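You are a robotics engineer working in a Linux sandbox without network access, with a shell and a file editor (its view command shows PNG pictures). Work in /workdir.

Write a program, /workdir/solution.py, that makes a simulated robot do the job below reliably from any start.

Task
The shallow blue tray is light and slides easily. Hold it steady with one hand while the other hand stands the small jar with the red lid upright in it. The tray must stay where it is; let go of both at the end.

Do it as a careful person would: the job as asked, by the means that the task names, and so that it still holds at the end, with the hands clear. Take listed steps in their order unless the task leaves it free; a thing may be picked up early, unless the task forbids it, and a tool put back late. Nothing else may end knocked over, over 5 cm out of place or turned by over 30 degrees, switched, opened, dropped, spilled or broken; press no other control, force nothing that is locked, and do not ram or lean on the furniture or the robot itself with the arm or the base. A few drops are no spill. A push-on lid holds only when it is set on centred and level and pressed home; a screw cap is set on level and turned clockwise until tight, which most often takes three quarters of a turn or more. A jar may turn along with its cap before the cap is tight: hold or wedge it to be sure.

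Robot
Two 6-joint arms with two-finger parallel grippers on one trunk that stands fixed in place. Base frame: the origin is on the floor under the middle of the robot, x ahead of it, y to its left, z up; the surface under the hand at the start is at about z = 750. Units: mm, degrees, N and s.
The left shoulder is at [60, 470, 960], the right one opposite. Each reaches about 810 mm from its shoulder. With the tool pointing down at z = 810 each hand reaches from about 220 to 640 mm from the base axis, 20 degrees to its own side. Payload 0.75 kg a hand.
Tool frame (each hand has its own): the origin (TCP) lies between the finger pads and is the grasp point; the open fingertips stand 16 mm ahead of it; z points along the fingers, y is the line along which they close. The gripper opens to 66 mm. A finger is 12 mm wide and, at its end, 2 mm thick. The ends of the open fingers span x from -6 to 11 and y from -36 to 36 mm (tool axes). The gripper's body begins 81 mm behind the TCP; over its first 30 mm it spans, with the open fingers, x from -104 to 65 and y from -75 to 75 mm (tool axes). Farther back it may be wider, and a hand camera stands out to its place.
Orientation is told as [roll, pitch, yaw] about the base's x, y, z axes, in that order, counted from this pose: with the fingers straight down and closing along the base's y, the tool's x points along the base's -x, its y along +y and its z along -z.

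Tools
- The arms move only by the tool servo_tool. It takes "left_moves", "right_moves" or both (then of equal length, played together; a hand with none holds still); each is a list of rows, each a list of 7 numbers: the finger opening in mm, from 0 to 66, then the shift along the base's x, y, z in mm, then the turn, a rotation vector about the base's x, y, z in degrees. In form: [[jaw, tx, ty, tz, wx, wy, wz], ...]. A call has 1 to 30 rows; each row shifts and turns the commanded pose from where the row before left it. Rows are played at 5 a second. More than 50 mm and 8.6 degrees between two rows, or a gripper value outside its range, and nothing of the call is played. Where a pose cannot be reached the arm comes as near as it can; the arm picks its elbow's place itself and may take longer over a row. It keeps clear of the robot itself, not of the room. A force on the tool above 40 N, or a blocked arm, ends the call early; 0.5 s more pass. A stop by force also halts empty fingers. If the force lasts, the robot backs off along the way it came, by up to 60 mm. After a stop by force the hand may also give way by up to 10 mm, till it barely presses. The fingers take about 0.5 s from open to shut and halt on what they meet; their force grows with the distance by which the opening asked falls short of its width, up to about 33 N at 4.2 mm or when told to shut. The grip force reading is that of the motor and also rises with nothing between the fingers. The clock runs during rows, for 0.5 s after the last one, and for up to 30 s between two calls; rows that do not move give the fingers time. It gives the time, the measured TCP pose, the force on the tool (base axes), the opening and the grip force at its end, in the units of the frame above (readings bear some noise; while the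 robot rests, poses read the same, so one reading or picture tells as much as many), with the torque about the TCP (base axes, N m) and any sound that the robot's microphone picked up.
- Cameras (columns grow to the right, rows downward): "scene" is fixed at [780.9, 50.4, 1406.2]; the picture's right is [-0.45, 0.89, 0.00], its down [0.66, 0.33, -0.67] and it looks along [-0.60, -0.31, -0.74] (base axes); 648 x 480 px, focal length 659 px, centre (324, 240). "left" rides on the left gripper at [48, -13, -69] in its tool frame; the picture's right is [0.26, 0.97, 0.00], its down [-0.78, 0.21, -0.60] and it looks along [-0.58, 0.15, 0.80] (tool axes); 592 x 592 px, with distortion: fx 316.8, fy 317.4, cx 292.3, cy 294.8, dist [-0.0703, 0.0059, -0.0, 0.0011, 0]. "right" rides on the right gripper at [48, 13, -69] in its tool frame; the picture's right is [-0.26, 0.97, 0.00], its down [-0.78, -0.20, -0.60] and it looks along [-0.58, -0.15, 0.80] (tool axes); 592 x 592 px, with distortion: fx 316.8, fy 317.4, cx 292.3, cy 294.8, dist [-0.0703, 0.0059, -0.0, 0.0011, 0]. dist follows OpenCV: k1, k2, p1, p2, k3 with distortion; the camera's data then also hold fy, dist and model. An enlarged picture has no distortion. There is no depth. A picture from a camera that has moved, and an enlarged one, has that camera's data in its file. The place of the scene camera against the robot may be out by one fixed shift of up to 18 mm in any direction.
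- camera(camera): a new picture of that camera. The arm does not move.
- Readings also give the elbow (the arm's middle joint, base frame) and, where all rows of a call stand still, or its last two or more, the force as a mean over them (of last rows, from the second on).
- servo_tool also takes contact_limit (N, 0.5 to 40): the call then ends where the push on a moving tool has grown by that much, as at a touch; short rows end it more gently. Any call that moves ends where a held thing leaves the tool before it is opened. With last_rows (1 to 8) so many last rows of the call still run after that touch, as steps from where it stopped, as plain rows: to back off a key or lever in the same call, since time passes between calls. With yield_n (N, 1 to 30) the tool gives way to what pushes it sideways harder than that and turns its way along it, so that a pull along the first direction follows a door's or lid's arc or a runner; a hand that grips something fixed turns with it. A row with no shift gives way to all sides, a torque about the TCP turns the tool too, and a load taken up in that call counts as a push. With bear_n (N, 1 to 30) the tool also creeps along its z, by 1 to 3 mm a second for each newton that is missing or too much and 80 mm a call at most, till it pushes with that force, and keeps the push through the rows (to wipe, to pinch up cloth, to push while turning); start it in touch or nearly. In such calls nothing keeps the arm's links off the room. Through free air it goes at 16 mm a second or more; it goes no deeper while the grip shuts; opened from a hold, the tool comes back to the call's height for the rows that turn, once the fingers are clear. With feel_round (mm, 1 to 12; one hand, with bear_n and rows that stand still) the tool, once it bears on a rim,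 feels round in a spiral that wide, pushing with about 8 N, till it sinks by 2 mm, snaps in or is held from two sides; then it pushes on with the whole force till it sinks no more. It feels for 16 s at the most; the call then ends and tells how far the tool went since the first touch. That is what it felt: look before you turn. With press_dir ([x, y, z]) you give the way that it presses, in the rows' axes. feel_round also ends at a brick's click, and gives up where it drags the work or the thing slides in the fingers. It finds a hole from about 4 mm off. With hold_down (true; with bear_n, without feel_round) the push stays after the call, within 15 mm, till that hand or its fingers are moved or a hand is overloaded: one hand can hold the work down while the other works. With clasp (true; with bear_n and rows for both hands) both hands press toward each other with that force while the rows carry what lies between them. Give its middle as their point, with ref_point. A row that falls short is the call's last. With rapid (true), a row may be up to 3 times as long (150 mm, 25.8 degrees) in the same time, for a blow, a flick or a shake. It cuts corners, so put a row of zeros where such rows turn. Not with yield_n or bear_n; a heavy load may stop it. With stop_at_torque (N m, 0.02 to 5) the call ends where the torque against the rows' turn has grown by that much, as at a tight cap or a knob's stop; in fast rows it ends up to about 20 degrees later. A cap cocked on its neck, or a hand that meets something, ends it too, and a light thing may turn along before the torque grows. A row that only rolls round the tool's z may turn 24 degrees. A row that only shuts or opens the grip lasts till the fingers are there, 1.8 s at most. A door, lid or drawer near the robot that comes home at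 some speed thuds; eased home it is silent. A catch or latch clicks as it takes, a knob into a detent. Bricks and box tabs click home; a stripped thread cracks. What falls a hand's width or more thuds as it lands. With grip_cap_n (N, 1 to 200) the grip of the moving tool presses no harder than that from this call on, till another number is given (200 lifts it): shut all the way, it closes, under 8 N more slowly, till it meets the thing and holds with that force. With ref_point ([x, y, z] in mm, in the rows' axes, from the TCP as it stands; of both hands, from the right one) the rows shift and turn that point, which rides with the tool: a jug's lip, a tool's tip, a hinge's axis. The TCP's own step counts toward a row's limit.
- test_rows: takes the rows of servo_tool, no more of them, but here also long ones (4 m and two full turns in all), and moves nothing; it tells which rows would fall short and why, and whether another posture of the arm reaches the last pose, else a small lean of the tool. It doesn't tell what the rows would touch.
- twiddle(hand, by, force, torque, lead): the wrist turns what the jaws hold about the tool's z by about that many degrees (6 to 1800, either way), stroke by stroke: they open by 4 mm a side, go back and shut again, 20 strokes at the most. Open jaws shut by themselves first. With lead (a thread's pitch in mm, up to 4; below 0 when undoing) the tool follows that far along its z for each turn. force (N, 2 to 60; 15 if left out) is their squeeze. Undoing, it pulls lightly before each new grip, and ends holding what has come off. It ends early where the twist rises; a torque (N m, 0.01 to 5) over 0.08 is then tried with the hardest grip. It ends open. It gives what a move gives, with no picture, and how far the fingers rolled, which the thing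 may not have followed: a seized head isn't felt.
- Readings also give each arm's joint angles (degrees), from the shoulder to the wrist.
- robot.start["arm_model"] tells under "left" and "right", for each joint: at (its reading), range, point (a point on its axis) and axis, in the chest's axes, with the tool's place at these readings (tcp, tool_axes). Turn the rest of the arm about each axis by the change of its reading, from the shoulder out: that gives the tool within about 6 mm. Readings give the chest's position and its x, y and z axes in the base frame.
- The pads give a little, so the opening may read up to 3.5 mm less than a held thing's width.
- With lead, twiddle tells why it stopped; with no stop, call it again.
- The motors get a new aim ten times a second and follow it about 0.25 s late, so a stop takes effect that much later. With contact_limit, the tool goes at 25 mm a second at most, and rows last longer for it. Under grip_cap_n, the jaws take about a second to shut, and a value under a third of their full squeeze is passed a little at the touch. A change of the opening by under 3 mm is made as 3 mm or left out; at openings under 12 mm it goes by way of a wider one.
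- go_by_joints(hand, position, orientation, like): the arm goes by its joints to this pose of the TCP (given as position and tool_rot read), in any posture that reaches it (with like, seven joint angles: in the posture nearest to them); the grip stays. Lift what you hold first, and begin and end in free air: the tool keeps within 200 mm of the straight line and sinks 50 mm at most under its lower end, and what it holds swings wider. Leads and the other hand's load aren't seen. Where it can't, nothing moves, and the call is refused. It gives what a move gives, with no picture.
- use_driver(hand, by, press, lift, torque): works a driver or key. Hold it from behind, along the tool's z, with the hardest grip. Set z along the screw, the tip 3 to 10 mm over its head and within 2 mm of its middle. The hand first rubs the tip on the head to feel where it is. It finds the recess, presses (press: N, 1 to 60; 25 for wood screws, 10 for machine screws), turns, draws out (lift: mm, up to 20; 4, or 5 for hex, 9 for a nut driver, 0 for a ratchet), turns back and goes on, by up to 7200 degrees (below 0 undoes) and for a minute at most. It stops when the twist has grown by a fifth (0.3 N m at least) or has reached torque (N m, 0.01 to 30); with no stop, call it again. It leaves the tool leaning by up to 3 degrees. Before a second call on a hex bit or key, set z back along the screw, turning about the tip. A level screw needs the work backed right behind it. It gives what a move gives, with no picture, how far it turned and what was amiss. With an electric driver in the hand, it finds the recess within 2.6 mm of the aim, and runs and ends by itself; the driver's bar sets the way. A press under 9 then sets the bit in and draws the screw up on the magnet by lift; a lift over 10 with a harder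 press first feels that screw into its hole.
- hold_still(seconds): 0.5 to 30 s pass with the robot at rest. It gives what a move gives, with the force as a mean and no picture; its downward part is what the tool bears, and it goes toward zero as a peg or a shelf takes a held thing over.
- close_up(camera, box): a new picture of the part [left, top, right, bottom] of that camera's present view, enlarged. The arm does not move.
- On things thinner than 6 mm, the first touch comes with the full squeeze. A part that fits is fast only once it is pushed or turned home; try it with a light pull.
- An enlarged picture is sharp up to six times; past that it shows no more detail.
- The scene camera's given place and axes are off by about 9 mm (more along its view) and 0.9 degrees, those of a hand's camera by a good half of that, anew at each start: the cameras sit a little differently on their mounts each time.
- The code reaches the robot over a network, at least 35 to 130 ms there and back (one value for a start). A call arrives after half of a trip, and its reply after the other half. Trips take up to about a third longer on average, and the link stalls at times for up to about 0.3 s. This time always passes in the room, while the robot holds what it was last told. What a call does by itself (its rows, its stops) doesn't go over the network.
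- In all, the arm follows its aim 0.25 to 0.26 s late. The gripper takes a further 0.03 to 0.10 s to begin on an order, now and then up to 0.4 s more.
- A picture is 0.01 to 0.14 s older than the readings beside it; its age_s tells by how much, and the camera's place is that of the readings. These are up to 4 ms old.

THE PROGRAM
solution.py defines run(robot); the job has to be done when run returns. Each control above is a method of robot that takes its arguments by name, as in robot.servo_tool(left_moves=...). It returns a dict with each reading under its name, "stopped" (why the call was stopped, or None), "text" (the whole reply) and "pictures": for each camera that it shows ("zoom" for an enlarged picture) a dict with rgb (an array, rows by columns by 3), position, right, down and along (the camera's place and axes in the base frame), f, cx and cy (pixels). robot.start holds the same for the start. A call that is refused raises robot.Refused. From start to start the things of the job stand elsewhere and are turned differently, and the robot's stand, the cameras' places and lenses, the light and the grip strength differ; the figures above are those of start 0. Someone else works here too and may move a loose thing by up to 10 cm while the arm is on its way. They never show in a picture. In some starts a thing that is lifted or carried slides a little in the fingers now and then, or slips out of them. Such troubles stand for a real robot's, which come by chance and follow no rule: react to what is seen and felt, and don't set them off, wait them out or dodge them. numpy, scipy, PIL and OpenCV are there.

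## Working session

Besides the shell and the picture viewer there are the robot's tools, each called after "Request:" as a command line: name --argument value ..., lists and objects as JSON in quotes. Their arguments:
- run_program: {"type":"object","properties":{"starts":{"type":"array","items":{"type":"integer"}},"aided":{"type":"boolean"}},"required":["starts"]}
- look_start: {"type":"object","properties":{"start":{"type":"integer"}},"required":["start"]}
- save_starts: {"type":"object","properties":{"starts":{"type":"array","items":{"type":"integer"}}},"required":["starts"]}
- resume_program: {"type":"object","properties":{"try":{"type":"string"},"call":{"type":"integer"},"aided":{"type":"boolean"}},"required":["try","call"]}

Start 0 reads:
time: 0.0
left_position: [288.5, 30.4, 1037.8]
left_tool_rot: [0.8, 0.3, -0.1]
left_wrist_force: [-0.3, 0.3, -0.7]
left_torque: [-0.04, -0.08, 0.0]
left_gripper_width: 65.9
left_grasp_force: 0.1
left_joint angles: [62.5, 30.1, 0.0, 50.7, 0.0, 100.0, 62.4]
left_elbow: [152.9, 291.1, 1189.9]
right_position: [472.2, -358.5, 990.6]
right_tool_rot: [-0.2, 0.6, 0.1]
right_wrist_force: [-1.1, -0.2, -0.2]
right_torque: [-0.04, -0.01, -0.05]
right_gripper_width: 65.9
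right_grasp_force: 0.1
right_joint angles: [15.2, 14.5, 0.0, 84.1, -0.1, 82.0, 15.0]
right_elbow: [187.9, -435.0, 1236.0]
chest position: [-0.1, -0.0, 960.1]
chest axes: [[1.0, 0.0, 0.0], [0.0, 1.0, 0.0], [0.0, 0.0, 1.0]]
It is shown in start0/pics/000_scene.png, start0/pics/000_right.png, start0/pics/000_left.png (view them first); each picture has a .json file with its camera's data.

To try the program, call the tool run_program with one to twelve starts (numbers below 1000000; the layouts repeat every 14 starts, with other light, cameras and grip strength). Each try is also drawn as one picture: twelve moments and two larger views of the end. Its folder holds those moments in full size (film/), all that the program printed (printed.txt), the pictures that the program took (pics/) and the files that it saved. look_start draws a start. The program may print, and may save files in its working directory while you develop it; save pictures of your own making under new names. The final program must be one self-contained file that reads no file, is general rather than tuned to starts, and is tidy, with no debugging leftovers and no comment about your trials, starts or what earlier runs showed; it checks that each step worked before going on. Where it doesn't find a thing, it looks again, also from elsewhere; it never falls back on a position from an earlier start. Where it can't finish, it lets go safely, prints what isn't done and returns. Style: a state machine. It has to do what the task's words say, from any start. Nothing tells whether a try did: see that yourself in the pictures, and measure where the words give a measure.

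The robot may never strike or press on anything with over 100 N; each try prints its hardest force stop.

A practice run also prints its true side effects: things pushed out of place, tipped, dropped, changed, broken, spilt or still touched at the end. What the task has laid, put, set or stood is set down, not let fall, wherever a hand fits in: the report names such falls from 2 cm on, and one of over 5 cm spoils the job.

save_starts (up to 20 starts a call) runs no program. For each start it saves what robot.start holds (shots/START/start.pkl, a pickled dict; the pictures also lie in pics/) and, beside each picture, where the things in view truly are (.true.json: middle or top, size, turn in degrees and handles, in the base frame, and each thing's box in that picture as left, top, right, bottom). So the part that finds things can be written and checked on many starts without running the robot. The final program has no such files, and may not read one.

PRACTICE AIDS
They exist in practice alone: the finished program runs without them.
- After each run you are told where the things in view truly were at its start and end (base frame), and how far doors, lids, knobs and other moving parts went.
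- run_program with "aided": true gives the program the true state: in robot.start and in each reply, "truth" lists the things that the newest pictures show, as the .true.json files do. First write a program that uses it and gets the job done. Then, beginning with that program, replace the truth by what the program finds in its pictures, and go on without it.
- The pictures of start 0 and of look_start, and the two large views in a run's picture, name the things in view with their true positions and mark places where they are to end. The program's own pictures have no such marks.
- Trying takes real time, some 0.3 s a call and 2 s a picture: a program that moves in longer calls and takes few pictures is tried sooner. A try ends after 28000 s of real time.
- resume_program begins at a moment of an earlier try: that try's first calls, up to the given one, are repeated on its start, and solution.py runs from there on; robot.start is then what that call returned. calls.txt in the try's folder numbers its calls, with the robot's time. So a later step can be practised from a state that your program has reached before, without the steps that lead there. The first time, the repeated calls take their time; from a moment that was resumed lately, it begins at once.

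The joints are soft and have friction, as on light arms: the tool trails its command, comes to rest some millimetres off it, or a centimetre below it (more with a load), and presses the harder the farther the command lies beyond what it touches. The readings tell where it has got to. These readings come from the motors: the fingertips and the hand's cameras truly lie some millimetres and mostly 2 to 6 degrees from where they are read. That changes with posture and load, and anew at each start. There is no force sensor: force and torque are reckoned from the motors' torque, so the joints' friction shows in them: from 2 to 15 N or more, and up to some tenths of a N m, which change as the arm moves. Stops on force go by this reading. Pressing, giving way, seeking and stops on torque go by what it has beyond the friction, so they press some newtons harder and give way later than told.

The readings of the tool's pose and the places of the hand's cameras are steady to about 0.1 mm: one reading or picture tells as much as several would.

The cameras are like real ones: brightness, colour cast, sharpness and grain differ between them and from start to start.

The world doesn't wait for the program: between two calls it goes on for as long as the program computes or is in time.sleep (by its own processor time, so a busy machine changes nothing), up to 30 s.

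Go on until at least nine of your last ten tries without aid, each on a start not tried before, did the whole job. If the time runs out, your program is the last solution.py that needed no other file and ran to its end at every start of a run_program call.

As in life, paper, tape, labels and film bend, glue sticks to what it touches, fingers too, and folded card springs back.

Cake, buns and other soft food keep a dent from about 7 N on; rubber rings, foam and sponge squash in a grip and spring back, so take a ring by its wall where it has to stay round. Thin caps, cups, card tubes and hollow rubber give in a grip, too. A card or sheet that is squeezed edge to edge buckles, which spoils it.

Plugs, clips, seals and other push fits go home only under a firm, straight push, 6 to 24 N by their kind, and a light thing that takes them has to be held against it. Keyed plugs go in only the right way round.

```bash
cd /workdir; ls -laR . | head -50; cat start0/pics/*.json; nproc; python3 -c "import cv2, scipy, numpy; print(cv2.__version__, scipy.__version__, numpy.__version__)"
```

```text
.:
total 16
drwxr-xr-x  4 agent agent 4096 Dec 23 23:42 .
drwxr-xr-x 22 root  root  4096 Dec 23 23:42 ..
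drwxr-xr-x  2 agent agent 4096 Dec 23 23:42 pics
drwxr-xr-x  3 agent agent 4096 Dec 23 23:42 start0

./pics:
total 8
drwxr-xr-x 2 agent agent 4096 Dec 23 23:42 .
drwxr-xr-x 4 agent agent 4096 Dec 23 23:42 ..

./start0:
total 12
drwxr-xr-x 3 agent agent 4096 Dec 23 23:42 .
drwxr-xr-x 4 agent agent 4096 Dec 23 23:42 ..
drwxr-xr-x 2 agent agent 4096 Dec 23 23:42 pics

./start0/pics:
total 1512
drwxr-xr-x 2 agent agent   4096 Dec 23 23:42 .
drwxr-xr-x 3 agent agent   4096 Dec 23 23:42 ..
-rw-r--r-- 1 agent agent    271 Jan  1  1970 000_left.json
-rw-r--r-- 1 agent agent 447066 Jan  1  1970 000_left.png
-rw-r--r-- 1 agent agent    275 Jan  1  1970 000_right.json
-rw-r--r-- 1 agent agent 531953 Jan  1  1970 000_right.png
-rw-r--r-- 1 agent agent    195 Jan  1  1970 000_scene.json
-rw-r--r-- 1 agent agent 541737 Jan  1  1970 000_scene.png
{"position": [241.3, 16.7, 1107.4], "right": [-0.2528, 0.9674, 0.0156], "down": [0.7795, 0.1941, 0.5955], "along": [0.5731, 0.1626, -0.8032], "f": 316.8, "cx": 292.3, "cy": 294.8, "fy": 317.4, "dist": [-0.0703, 0.0059, -0.0, 0.0011, 0], "model": "radial", "age_s": 0.122}{"position": [425.4, -345.5, 1061.1], "right": [0.2552, 0.9669, -0.0051], "down": [0.7815, -0.2032, 0.5899], "along": [0.5693, -0.1546, -0.8074], "f": 316.8, "cx": 292.3, "cy": 294.8, "fy": 317.4, "dist": [-0.0703, 0.0059, -0.0, 0.0011, 0], "model": "radial", "age_s": 0.115}{"position": [780.9, 50.4, 1406.2], "right": [-0.4531, 0.8914, 0.0], "down": [0.6581, 0.3345, -0.6745], "along": [-0.6013, -0.3056, -0.7383], "f": 659.4, "cx": 324.0, "cy": 240.0, "age_s": 0.122}2
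4.12.0 1.16.1 2.3.5
```

View /workdir/start0/pics/000_scene.png

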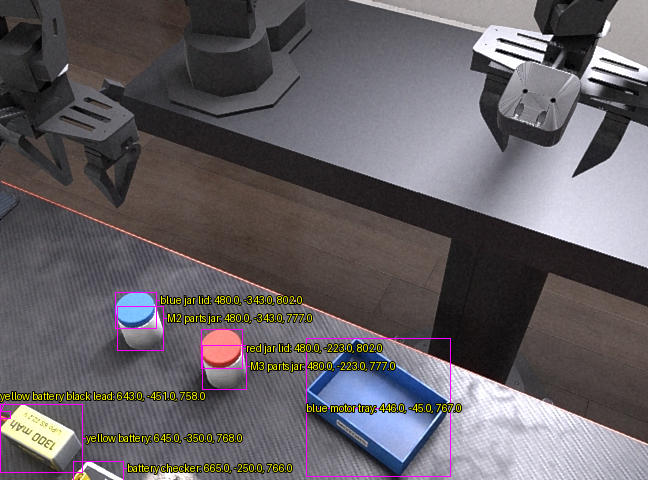

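View /workdir/start0/pics/000_right.png

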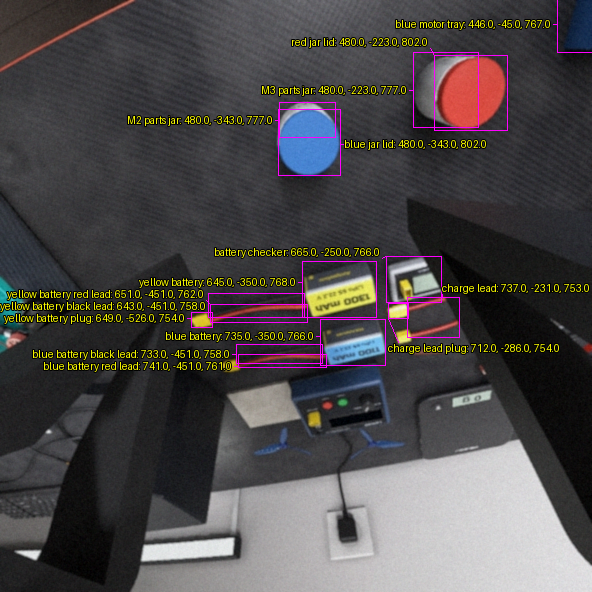

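View /workdir/start0/pics/000_left.png

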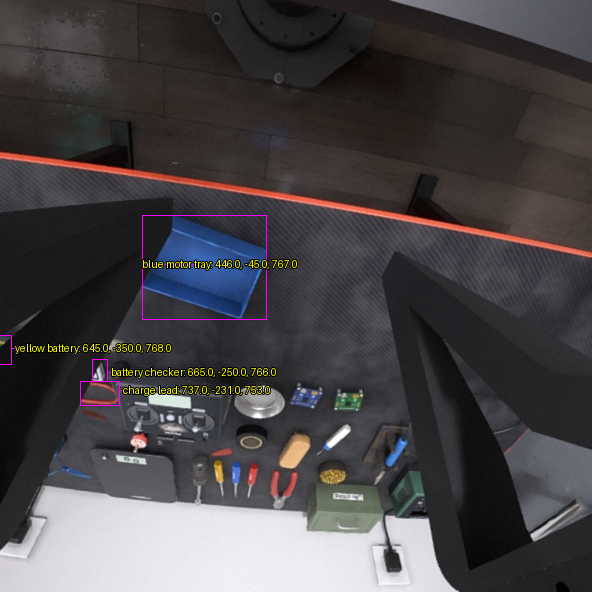

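Request:
save_starts --starts '[0,1,2,3,4,5,6,7,8,9,10,11,12,13,14,15,16,17,18,19]'

```text
shots/0: start.pkl, pics/000_scene.true.json, pics/000_right.true.json, pics/000_left.true.json
shots/1: start.pkl, pics/000_scene.true.json, pics/000_right.true.json, pics/000_left.true.json
shots/2: start.pkl, pics/000_scene.true.json, pics/000_right.true.json, pics/000_left.true.json
shots/3: start.pkl, pics/000_scene.true.json, pics/000_right.true.json, pics/000_left.true.json
shots/4: start.pkl, pics/000_scene.true.json, pics/000_right.true.json, pics/000_left.true.json
shots/5: start.pkl, pics/000_scene.true.json, pics/000_right.true.json, pics/000_left.true.json
shots/6: start.pkl, pics/000_scene.true.json, pics/000_right.true.json, pics/000_left.true.json
shots/7: start.pkl, pics/000_scene.true.json, pics/000_right.true.json, pics/000_left.true.json
shots/8: start.pkl, pics/000_scene.true.json, pics/000_right.true.json, pics/000_left.true.json
shots/9: start.pkl, pics/000_scene.true.json, pics/000_right.true.json, pics/000_left.true.json
shots/10: start.pkl, pics/000_scene.true.json, pics/000_right.true.json, pics/000_left.true.json
shots/11: start.pkl, pics/000_scene.true.json, pics/000_right.true.json, pics/000_left.true.json
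shots/12: start.pkl, pics/000_scene.true.json, pics/000_right.true.json, pics/000_left.true.json
shots/13: start.pkl, pics/000_scene.true.json, pics/000_right.true.json, pics/000_left.true.json
shots/14: start.pkl, pics/000_scene.true.json, pics/000_right.true.json, pics/000_left.true.json
shots/15: start.pkl, pics/000_scene.true.json, pics/000_right.true.json, pics/000_left.true.json
shots/16: start.pkl, pics/000_scene.true.json, pics/000_right.true.json, pics/000_left.true.json
shots/17: start.pkl, pics/000_scene.true.json, pics/000_right.true.json, pics/000_left.true.json
shots/18: start.pkl, pics/000_scene.true.json, pics/000_right.true.json, pics/000_left.true.json
shots/19: start.pkl, pics/000_scene.true.json, pics/000_right.true.json, pics/000_left.true.json
```

```bash
cd /workdir; ls shots/0 shots/0/pics; cat shots/0/pics/000_scene.true.json; echo; python3 -c "
import pickle
d=pickle.load(open('shots/0/start.pkl','rb'))
for k,v in d.items():
    if k=='pictures':
        for c,p in v.items(): print(c,{a:(b if a!='rgb' else b.shape) for a,b in p.items()})
    else: print(k,':',v)
"
```

```text
shots/0:
pics
start.pkl

shots/0/pics:
000_left.json
000_left.png
000_left.true.json
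000_right.json
000_right.png
000_right.true.json
000_scene.json
000_scene.png
000_scene.true.json
{"time_s": 0.0, "things": [{"name": "blue motor tray", "centre": [446.0, -45.0, 767.0], "size": [130.0, 90.0, 34.0], "yaw": 77.0, "tilt": 0, "foot_top_z": [750.0, 784.0], "box": [306, 338, 450, 476]}, {"name": "M3 parts jar", "centre": [480.0, -223.0, 777.0], "size": [46.0, 46.0, 54.0], "yaw": -90.0, "tilt": 0, "foot_top_z": [750.0, 804.0], "box": [202, 345, 246, 389]}, {"name": "blue motor tray", "top": [446.0, -45.0, 752.0], "size": [122.0, 82.0], "yaw": 77.0}, {"name": "blue jar lid", "centre": [480.0, -343.0, 802.0], "size": [45.0, 45.0, 11.0], "yaw": -90.0, "tilt": 0, "foot_top_z": [797.0, 808.0], "box": [115, 292, 156, 328]}, {"name": "M2 parts jar", "centre": [480.0, -343.0, 777.0], "size": [46.0, 46.0, 54.0], "yaw": -90.0, "tilt": 0, "foot_top_z": [750.0, 804.0], "box": [117, 306, 163, 350]}, {"name": "red jar lid", "centre": [480.0, -223.0, 802.0], "size": [45.0, 45.0, 11.0], "yaw": -90.0, "tilt": 0, "foot_top_z": [797.0, 808.0], "box": [201, 329, 242, 368]}, {"name": "yellow battery", "centre": [645.0, -350.0, 768.0], "size": [74.0, 35.0, 36.0], "yaw": -90.0, "tilt": 0, "foot_top_z": [750.0, 786.0], "box": [0, 404, 82, 472]}, {"name": "yellow battery black lead", "centre": [643.0, -451.0, 758.0], "corners": [[645.0, -515.0, 754.0], [641.0, -388.0, 766.0], [641.0, -388.0, 766.0], [645.0, -515.0, 754.0]], "top_z": 766.0, "box": [0, 411, 10, 418]}, {"name": "yellow battery red lead", "centre": [651.0, -451.0, 762.0], "corners": [[653.0, -515.0, 754.0], [649.0, -388.0, 778.0], [649.0, -388.0, 778.0], [653.0, -515.0, 754.0]], "top_z": 778.0}, {"name": "battery checker", "centre": [665.0, -250.0, 766.0], "size": [48.0, 84.0, 32.0], "yaw": 0.0, "tilt": 0, "foot_top_z": [750.0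, 782.0], "box": [73, 461, 123, 480]}, {"name": "yellow battery plug", "centre": [649.0, -526.0, 754.0], "size": [16.0, 8.0, 23.0], "yaw": -180.0, "tilt": 90, "foot_top_z": [750.0, 758.0]}, {"name": "charge lead plug", "centre": [712.0, -286.0, 754.0], "size": [16.0, 8.0, 23.0], "yaw": -180.0, "tilt": 90, "foot_top_z": [750.0, 758.0]}, {"name": "blue battery", "centre": [735.0, -350.0, 766.0], "size": [74.0, 35.0, 33.0], "yaw": -90.0, "tilt": 0, "foot_top_z": [750.0, 783.0]}, {"name": "blue battery black lead", "centre": [733.0, -451.0, 758.0], "corners": [[735.0, -515.0, 754.0], [731.0, -388.0, 765.0], [731.0, -388.0, 765.0], [735.0, -515.0, 754.0]], "top_z": 765.0}, {"name": "blue battery red lead", "centre": [741.0, -451.0, 761.0], "corners": [[743.0, -515.0, 754.0], [739.0, -388.0, 776.0], [739.0, -388.0, 776.0], [743.0, -515.0, 754.0]], "top_z": 776.0}, {"name": "charge lead", "centre": [737.0, -231.0, 753.0], "corners": [[762.0, -275.0, 754.0], [751.0, -200.0, 753.0], [723.0, -200.0, 753.0], [712.0, -275.0, 754.0]], "top_z": 754.0}]}
stopped : None
text : time: 0.0
left_position: [288.5, 30.4, 1037.8]
left_tool_rot: [0.8, 0.3, -0.1]
left_wrist_force: [-0.3, 0.3, -0.7]
left_torque: [-0.04, -0.08, 0.0]
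left_gripper_width: 65.9
left_grasp_force: 0.1
left_joint angles: [62.5, 30.1, 0.0, 50.7, 0.0, 100.0, 62.4]
left_elbow: [152.9, 291.1, 1189.9]
right_position: [472.2, -358.5, 990.6]
right_tool_rot: [-0.2, 0.6, 0.1]
right_wrist_force: [-1.1, -0.2, -0.2]
right_torque: [-0.04, -0.01, -0.05]
right_gripper_width: 65.9
right_grasp_force: 0.1
right_joint angles: [15.2, 14.5, 0.0, 84.1, -0.1, 82.0, 15.0]
right_elbow: [187.9, -435.0, 1236.0]
chest position: [-0.1, -0.0, 960.1]
chest axes: [[1.0, 0.0, 0.0], [0.0, 1.0, 0.0], [0.0, 0.0, 1.0]]
time : 0.0
left_position : [288.5, 30.4, 1037.8]
left_tool_rot : [0.8, 0.3, -0.1]
left_wrist_force : [-0.3, 0.3, -0.7]
left_torque : [-0.04, -0.08, 0.0]
left_gripper_width : 65.9
left_grasp_force : 0.1
left_joint angles : [62.5, 30.1, 0.0, 50.7, 0.0, 100.0, 62.4]
left_elbow : [152.9, 291.1, 1189.9]
right_position : [472.2, -358.5, 990.6]
right_tool_rot : [-0.2, 0.6, 0.1]
right_wrist_force : [-1.1, -0.2, -0.2]
right_torque : [-0.04, -0.01, -0.05]
right_gripper_width : 65.9
right_grasp_force : 0.1
right_joint angles : [15.2, 14.5, 0.0, 84.1, -0.1, 82.0, 15.0]
right_elbow : [187.9, -435.0, 1236.0]
chest position : [-0.1, -0.0, 960.1]
chest axes : [[1.0, 0.0, 0.0], [0.0, 1.0, 0.0], [0.0, 0.0, 1.0]]
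scene {'position': array([ 780.9,   50.4, 1406.2]), 'right': array([-0.4531,  0.8914,  0.    ]), 'down': array([ 0.6581,  0.3345, -0.6745]), 'along': array([-0.6013, -0.3056, -0.7383]), 'f': 659.4, 'cx': 324.0, 'cy': 240.0, 'age_s': 0.122, 'rgb': (480, 648, 3)}
right {'position': array([ 425.4, -345.5, 1061.1]), 'right': array([ 0.2552,  0.9669, -0.0051]), 'down': array([ 0.7815, -0.2032,  0.5899]), 'along': array([ 0.5693, -0.1546, -0.8074]), 'f': 316.8, 'cx': 292.3, 'cy': 294.8, 'fy': 317.4, 'dist': array([-0.0703,  0.0059, -0.    ,  0.0011,  0.    ]), 'model': 'radial', 'age_s': 0.115, 'rgb': (592, 592, 3)}
left {'position': array([ 241.3,   16.7, 1107.4]), 'right': array([-0.2528,  0.9674,  0.0156]), 'down': array([0.7795, 0.1941, 0.5955]), 'along': array([ 0.5731,  0.1626, -0.8032]), 'f': 316.8, 'cx': 292.3, 'cy': 294.8, 'fy': 317.4, 'dist': array([-0.0703,  0.0059, -0.    ,  0.0011,  0.    ]), 'model': 'radial', 'age_s': 0.122, 'rgb': (592, 592, 3)}
arm_model : {'left': {'at': [62.53, 30.11, 0.0, 50.73, 0.0, 100.02, 62.37], 'range': [[-175.0, 175.0], [-104.0, 70.0], [0.0, 0.0], [2.0, 178.0], [-175.0, 175.0], [-105.0, 126.0], [-175.0, 175.0]], 'point': [[60.0, 470.0, -48.0], [60.0, 470.0, 0.0], [60.0, 470.0, 0.0], [153.2, 290.8, 229.6], [244.2, 115.6, 261.5], [289.8, 28.0, 277.4], [289.1, 29.4, 172.7]], 'axis': [[0.0, 0.0, -1.0], [0.8873, 0.4612, 0.0], [0.0, 0.0, 0.0], [0.8873, 0.4612, 0.0], [-0.4553, 0.876, -0.1592], [0.8873, 0.4612, 0.0001], [0.0068, -0.0133, 0.9999]], 'slides': [False, False, False, False, False, False, False], 'tcp': [288.5, 30.6, 77.7], 'tool_axes': [[-1.0, 0.002, 0.0061], [0.0021, 0.9999, 0.0133], [-0.006, 0.0133, -0.9999]]}, 'right': {'at': [15.16, 14.51, 0.0, 84.13, -0.07, 82.04, 15.02], 'range': [[-175.0, 175.0], [-104.0, 70.0], [0.0, 0.0],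 [2.0, 178.0], [-175.0, 175.0], [-105.0, 126.0], [-175.0, 175.0]], 'point': [[60.0, -470.0, -48.1], [60.0, -470.0, 0.0], [60.0, -470.0, 0.0], [188.2, -435.3, 275.5], [379.0, -383.5, 245.5], [474.4, -357.7, 230.5], [473.3, -358.1, 125.7]], 'axis': [[0.0, 0.0, 1.0], [-0.2616, 0.9652, 0.0], [0.0, 0.0, 0.0], [-0.2616, 0.9652, 0.0], [0.9542, 0.2586, -0.1502], [-0.2617, 0.9651, -0.0012], [-0.0111, -0.0042, -0.9999]], 'slides': [False, False, False, False, False, False, False], 'tcp': [472.3, -358.5, 30.7], 'tool_axes': [[-0.9999, -0.0019, 0.0104], [-0.0019, 1.0, -0.0042], [-0.0104, -0.0042, -0.9999]]}}
```

```bash
cd /workdir; mkdir -p dev; cat > dev/mont.py <<'E'
import sys,cv2,numpy as np
def mont(ims,cols,w=None):
    h0=max(i.shape[0] for i in ims); w0=max(i.shape[1] for i in ims)
    rows=(len(ims)+cols-1)//cols
    M=np.zeros((rows*h0,cols*w0,3),np.uint8)
    for k,i in enumerate(ims):
        M[k//cols*h0:k//cols*h0+i.shape[0],k%cols*w0:k%cols*w0+i.shape[1]]=i
    if w: M=cv2.resize(M,(w,int(M.shape[0]*w/M.shape[1])),interpolation=cv2.INTER_AREA)
    return M
E
python3 -c "
import sys; sys.path.insert(0,'dev')
from mont import *
for cam in ['scene','left','right']:
    ims=[]
    for s in range(16):
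        i=cv2.imread(f'shots/{s}/pics/000_{cam}.png'); cv2.putText(i,str(s),(10,40),0,1.3,(0,255,255),3); ims.append(i)
    cv2.imwrite(f'dev/m_{cam}.png',mont(ims,4,1900))
"
python3 -c "
import json,pickle
for s in range(20):
    d=pickle.load(open(f'/workdir/shots/{s}/start.pkl','rb'))
    print(s,d['left_position'],d['left_tool_rot'],d['right_position'],d['right_tool_rot'],d['pictures']['scene']['position'],d['chest position'])
"
```

```text
0 [288.5, 30.4, 1037.8] [0.8, 0.3, -0.1] [472.2, -358.5, 990.6] [-0.2, 0.6, 0.1] [ 780.9   50.4 1406.2] [-0.1, -0.0, 960.1]
1 [348.9, 230.0, 1046.6] [0.3, 0.5, -0.1] [280.9, -72.4, 1055.7] [-0.5, 0.2, -0.1] [ 345.  -456.2 1389.2] [-0.0, 0.1, 959.8]
2 [328.1, 134.7, 1033.9] [0.5, 0.4, -0.1] [323.8, -143.2, 1028.0] [-0.5, 0.4, 0.0] [ 791.9  222.5 1434.2] [-0.1, 0.0, 959.9]
3 [269.2, 108.2, 1068.2] [0.7, 0.4, 0.0] [330.2, -127.6, 1003.3] [-0.5, 0.4, 0.0] [ 707.2  368.7 1331.7] [-0.0, 0.0, 960.0]
4 [353.5, 1.0, 952.1] [0.8, 0.5, -0.1] [353.3, -338.1, 1054.5] [-0.2, 0.4, 0.1] [ 751.3 -527.5 1258.5] [0.1, 0.1, 960.0]
5 [352.1, 226.3, 1076.5] [0.5, 0.5, -0.1] [334.7, -115.5, 1018.2] [-0.6, 0.4, 0.0] [ 616.2  552.3 1265.3] [-0.0, -0.0, 960.1]
6 [345.4, 76.7, 1020.4] [0.6, 0.4, -0.1] [363.5, -206.2, 1051.3] [-0.4, 0.6, 0.0] [ -46.6 -320.7 1430.3] [0.0, -0.0, 959.9]
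7 [280.1, 74.9, 1079.2] [0.6, 0.4, -0.1] [418.0, -289.6, 1033.9] [-0.4, 0.5, 0.1] [ 663.   260.2 1415.6] [0.0, 0.2, 960.1]
8 [351.6, 43.0, 1015.2] [0.7, 0.4, -0.1] [392.1, -266.0, 1032.8] [-0.4, 0.5, 0.0] [ 414.3  473.1 1248.6] [0.1, -0.0, 960.1]
9 [446.2, 379.6, 1047.3] [0.3, 0.6, -0.2] [349.7, -56.4, 1031.9] [-0.7, 0.5, 0.0] [ 779.2 -147.2 1423.4] [-0.1, -0.1, 960.1]
10 [283.4, 62.0, 1071.3] [0.7, 0.4, 0.0] [302.4, -184.7, 1082.1] [-0.4, 0.3, 0.0] [ 631.1  360.  1390.6] [0.0, -0.1, 960.0]
11 [266.0, 116.4, 1076.9] [0.6, 0.3, -0.1] [320.1, -151.4, 1032.6] [-0.5, 0.5, 0.0] [ 639.3 -339.9 1432.8] [-0.0, -0.0, 959.8]
12 [374.9, 293.7, 1024.3] [0.4, 0.6, -0.1] [348.8, -57.7, 984.2] [-0.7, 0.4, 0.1] [ 834.   217.2 1335.7] [-0.0, -0.1, 960.0]
13 [330.5, 127.5, 1011.8] [0.6, 0.4, -0.1] [333.4, -117.2, 991.3] [-0.5, 0.5, 0.0] [ 936.7  486.2 1592.9] [-0.1, 0.1, 959.9]
14 [352.2, 36.1, 1001.6] [0.8, 0.5, -0.1] [448.5, -304.2, 999.2] [-0.2, 0.7, 0.1] [ -38.8 -409.7 1372.3] [-0.1, 0.0, 960.0]
15 [368.4, 197.4, 1040.6] [0.4, 0.6, 0.0] [338.8, -103.4, 985.7] [-0.5, 0.4, 0.0] [-132.2  367.1 1437.1] [0.1, -0.1, 960.0]
16 [334.4, 117.1, 1009.3] [0.6, 0.4, 0.0] [329.2, -131.0, 1040.1] [-0.6, 0.4, 0.0] [ 758.6 -237.9 1451. ] [-0.0, -0.1, 960.0]
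17 [304.1, 182.4, 1069.2] [0.5, 0.5, -0.1] [331.9, -122.6, 991.7] [-0.5, 0.4, 0.1] [ -15.  -421.4 1270.6] [0.1, 0.0, 960.3]
18 [353.4, -9.0, 951.6] [0.9, 0.5, -0.2] [359.2, -425.0, 1063.8] [-0.2, 0.5, 0.1] [ 686.7 -603.3 1347.7] [0.2, -0.1, 959.9]
19 [312.4, 167.5, 1072.4] [0.6, 0.4, -0.1] [335.2, -115.3, 1051.4] [-0.5, 0.4, 0.0] [ 668.1  529.  1764.1] [0.2, 0.0, 960.1]
```

View /workdir/dev/m_scene.png

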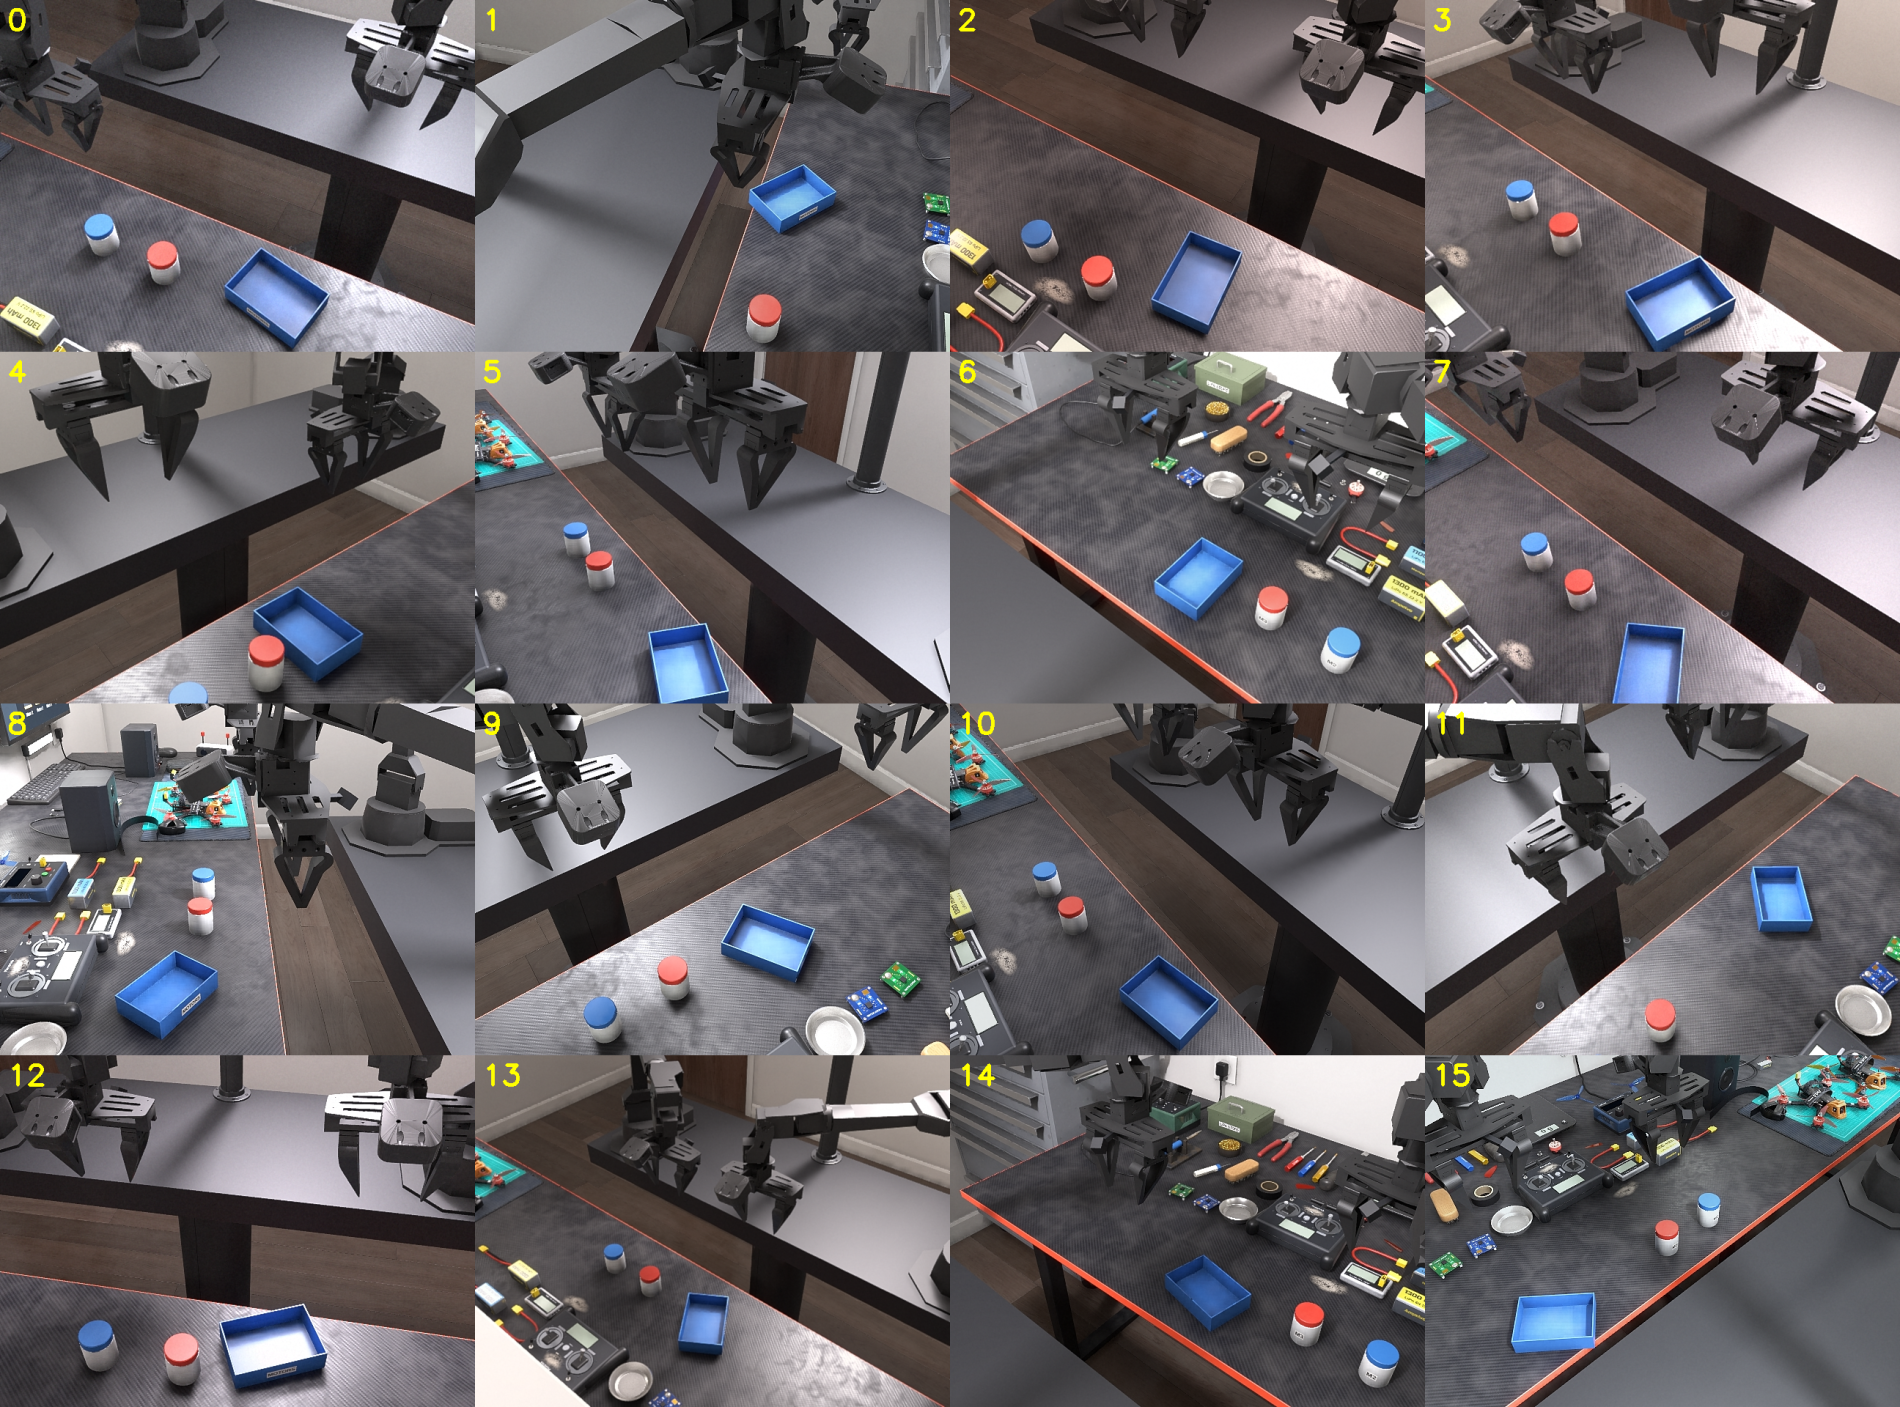

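```bash
cd /workdir; python3 -c "
import json,pickle
for s in range(20):
    T={}
    for c in ['scene','left','right']:
        for t in json.load(open(f'shots/{s}/pics/000_{c}.true.json'))['things']:
            if 'centre' in t: T[t['name']]=t
    f=lambda n:(T[n]['centre'],T[n].get('yaw'),T[n]['size']) if n in T else None
    print(s,'tray',f('blue motor tray'),'jar',f('M3 parts jar'),'lid',T['red jar lid']['centre'],T['red jar lid']['foot_top_z'],'blue',f('M2 parts jar')[0], 'chk',f('battery checker') and f('battery checker')[:2])
print(set(T))
"
```

```text
0 tray ([446.0, -45.0, 767.0], 77.0, [130.0, 90.0, 34.0]) jar ([480.0, -223.0, 777.0], -90.0, [46.0, 46.0, 54.0]) lid [480.0, -223.0, 802.0] [797.0, 808.0] blue [480.0, -343.0, 777.0] chk ([665.0, -250.0, 766.0], 0.0)
1 tray ([315.0, 177.0, 767.0], 51.0, [130.0, 90.0, 34.0]) jar ([322.0, -90.0, 777.0], -90.0, [46.0, 46.0, 54.0]) lid [322.0, -90.0, 802.0] [797.0, 808.0] blue [322.0, -210.0, 777.0] chk ([565.0, -200.0, 766.0], 0.0)
2 tray ([492.0, 32.0, 767.0], 7.0, [130.0, 90.0, 34.0]) jar ([574.0, -90.0, 777.0], -90.0, [46.0, 46.0, 54.0]) lid [574.0, -90.0, 802.0] [797.0, 808.0] blue [574.0, -210.0, 777.0] chk ([665.0, -200.0, 766.0], 0.0)
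3 tray ([397.0, 138.0, 767.0], 163.0, [130.0, 90.0, 34.0]) jar ([430.0, -78.0, 777.0], -90.0, [46.0, 46.0, 54.0]) lid [430.0, -78.0, 802.0] [797.0, 808.0] blue [430.0, -198.0, 777.0] chk ([615.0, -250.0, 766.0], 0.0)
4 tray ([413.0, -132.0, 767.0], 179.0, [130.0, 90.0, 34.0]) jar ([430.0, -225.0, 777.0], -90.0, [46.0, 46.0, 54.0]) lid [430.0, -225.0, 802.0] [797.0, 808.0] blue [430.0, -345.0, 777.0] chk ([615.0, -200.0, 766.0], 0.0)
5 tray ([375.0, 174.0, 767.0], -110.0, [130.0, 90.0, 34.0]) jar ([395.0, -90.0, 777.0], -90.0, [46.0, 46.0, 54.0]) lid [395.0, -90.0, 802.0] [797.0, 808.0] blue [395.0, -210.0, 777.0] chk ([615.0, -200.0, 766.0], 0.0)
6 tray ([365.0, -8.0, 767.0], -180.0, [130.0, 90.0, 34.0]) jar ([380.0, -142.0, 777.0], -90.0, [46.0, 46.0, 54.0]) lid [380.0, -142.0, 802.0] [797.0, 808.0] blue [380.0, -262.0, 777.0] chk ([565.0, -200.0, 766.0], 0.0)
7 tray ([448.0, 28.0, 767.0], -143.0, [130.0, 90.0, 34.0]) jar ([430.0, -150.0, 777.0], -90.0, [46.0, 46.0, 54.0]) lid [430.0, -150.0, 802.0] [797.0, 808.0] blue [430.0, -270.0, 777.0] chk ([615.0, -200.0, 766.0], 0.0)
8 tray ([519.0, -53.0, 767.0], -126.0, [130.0, 90.0, 34.0]) jar ([480.0, -239.0, 777.0], -90.0, [46.0, 46.0, 54.0]) lid [480.0, -239.0, 802.0] [797.0, 808.0] blue [480.0, -359.0, 777.0] chk ([665.0, -250.0, 766.0], 0.0)
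9 tray ([454.0, 175.0, 767.0], -150.0, [130.0, 90.0, 34.0]) jar ([430.0, 8.0, 777.0], -90.0, [46.0, 46.0, 54.0]) lid [430.0, 8.0, 802.0] [797.0, 808.0] blue [430.0, -112.0, 777.0] chk ([615.0, -150.0, 766.0], 0.0)
10 tray ([433.0, 44.0, 767.0], -77.0, [130.0, 90.0, 34.0]) jar ([480.0, -200.0, 777.0], -90.0, [46.0, 46.0, 54.0]) lid [480.0, -200.0, 802.0] [797.0, 808.0] blue [480.0, -320.0, 777.0] chk None
11 tray ([409.0, 192.0, 767.0], 136.0, [130.0, 90.0, 34.0]) jar ([430.0, -141.0, 777.0], -90.0, [46.0, 46.0, 54.0]) lid [430.0, -141.0, 802.0] [797.0, 808.0] blue [430.0, -261.0, 777.0] chk ([615.0, -200.0, 766.0], 0.0)
12 tray ([425.0, 181.0, 767.0], 116.0, [130.0, 90.0, 34.0]) jar ([480.0, 67.0, 777.0], -90.0, [46.0, 46.0, 54.0]) lid [480.0, 67.0, 802.0] [797.0, 808.0] blue [480.0, -53.0, 777.0] chk ([665.0, -200.0, 766.0], 0.0)
13 tray ([437.0, 72.0, 767.0], -149.0, [130.0, 90.0, 34.0]) jar ([430.0, -94.0, 777.0], -90.0, [46.0, 46.0, 54.0]) lid [430.0, -94.0, 802.0] [797.0, 808.0] blue [430.0, -214.0, 777.0] chk ([615.0, -250.0, 766.0], 0.0)
14 tray ([446.0, -45.0, 767.0], 77.0, [130.0, 90.0, 34.0]) jar ([480.0, -223.0, 777.0], -90.0, [46.0, 46.0, 54.0]) lid [480.0, -223.0, 802.0] [797.0, 808.0] blue [480.0, -343.0, 777.0] chk ([665.0, -250.0, 766.0], 0.0)
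15 tray ([315.0, 177.0, 767.0], 51.0, [130.0, 90.0, 34.0]) jar ([322.0, -90.0, 777.0], -90.0, [46.0, 46.0, 54.0]) lid [322.0, -90.0, 802.0] [797.0, 808.0] blue [322.0, -210.0, 777.0] chk ([565.0, -200.0, 766.0], 0.0)
16 tray ([492.0, 32.0, 767.0], 7.0, [130.0, 90.0, 34.0]) jar ([574.0, -90.0, 777.0], -90.0, [46.0, 46.0, 54.0]) lid [574.0, -90.0, 802.0] [797.0, 808.0] blue [574.0, -210.0, 777.0] chk ([665.0, -200.0, 766.0], 0.0)
17 tray ([397.0, 138.0, 767.0], 163.0, [130.0, 90.0, 34.0]) jar ([430.0, -78.0, 777.0], -90.0, [46.0, 46.0, 54.0]) lid [430.0, -78.0, 802.0] [797.0, 808.0] blue [430.0, -198.0, 777.0] chk ([615.0, -250.0, 766.0], 0.0)
18 tray ([413.0, -132.0, 767.0], 179.0, [130.0, 90.0, 34.0]) jar ([430.0, -225.0, 777.0], -90.0, [46.0, 46.0, 54.0]) lid [430.0, -225.0, 802.0] [797.0, 808.0] blue [430.0, -345.0, 777.0] chk ([615.0, -200.0, 766.0], 0.0)
19 tray ([375.0, 174.0, 767.0], -110.0, [130.0, 90.0, 34.0]) jar ([395.0, -90.0, 777.0], -90.0, [46.0, 46.0, 54.0]) lid [395.0, -90.0, 802.0] [797.0, 808.0] blue [395.0, -210.0, 777.0] chk ([615.0, -200.0, 766.0], 0.0)
{'radio roll gimbal', 'radio yaw gimbal', 'M3 parts jar', 'radio pitch stick', 'circuit board', 'blue motor tray', 'red jar lid', 'M2 parts jar', 'blue jar lid', 'battery checker', 'radio throttle stick', 'radio controller', 'radio power button', 'yellow battery'}
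```

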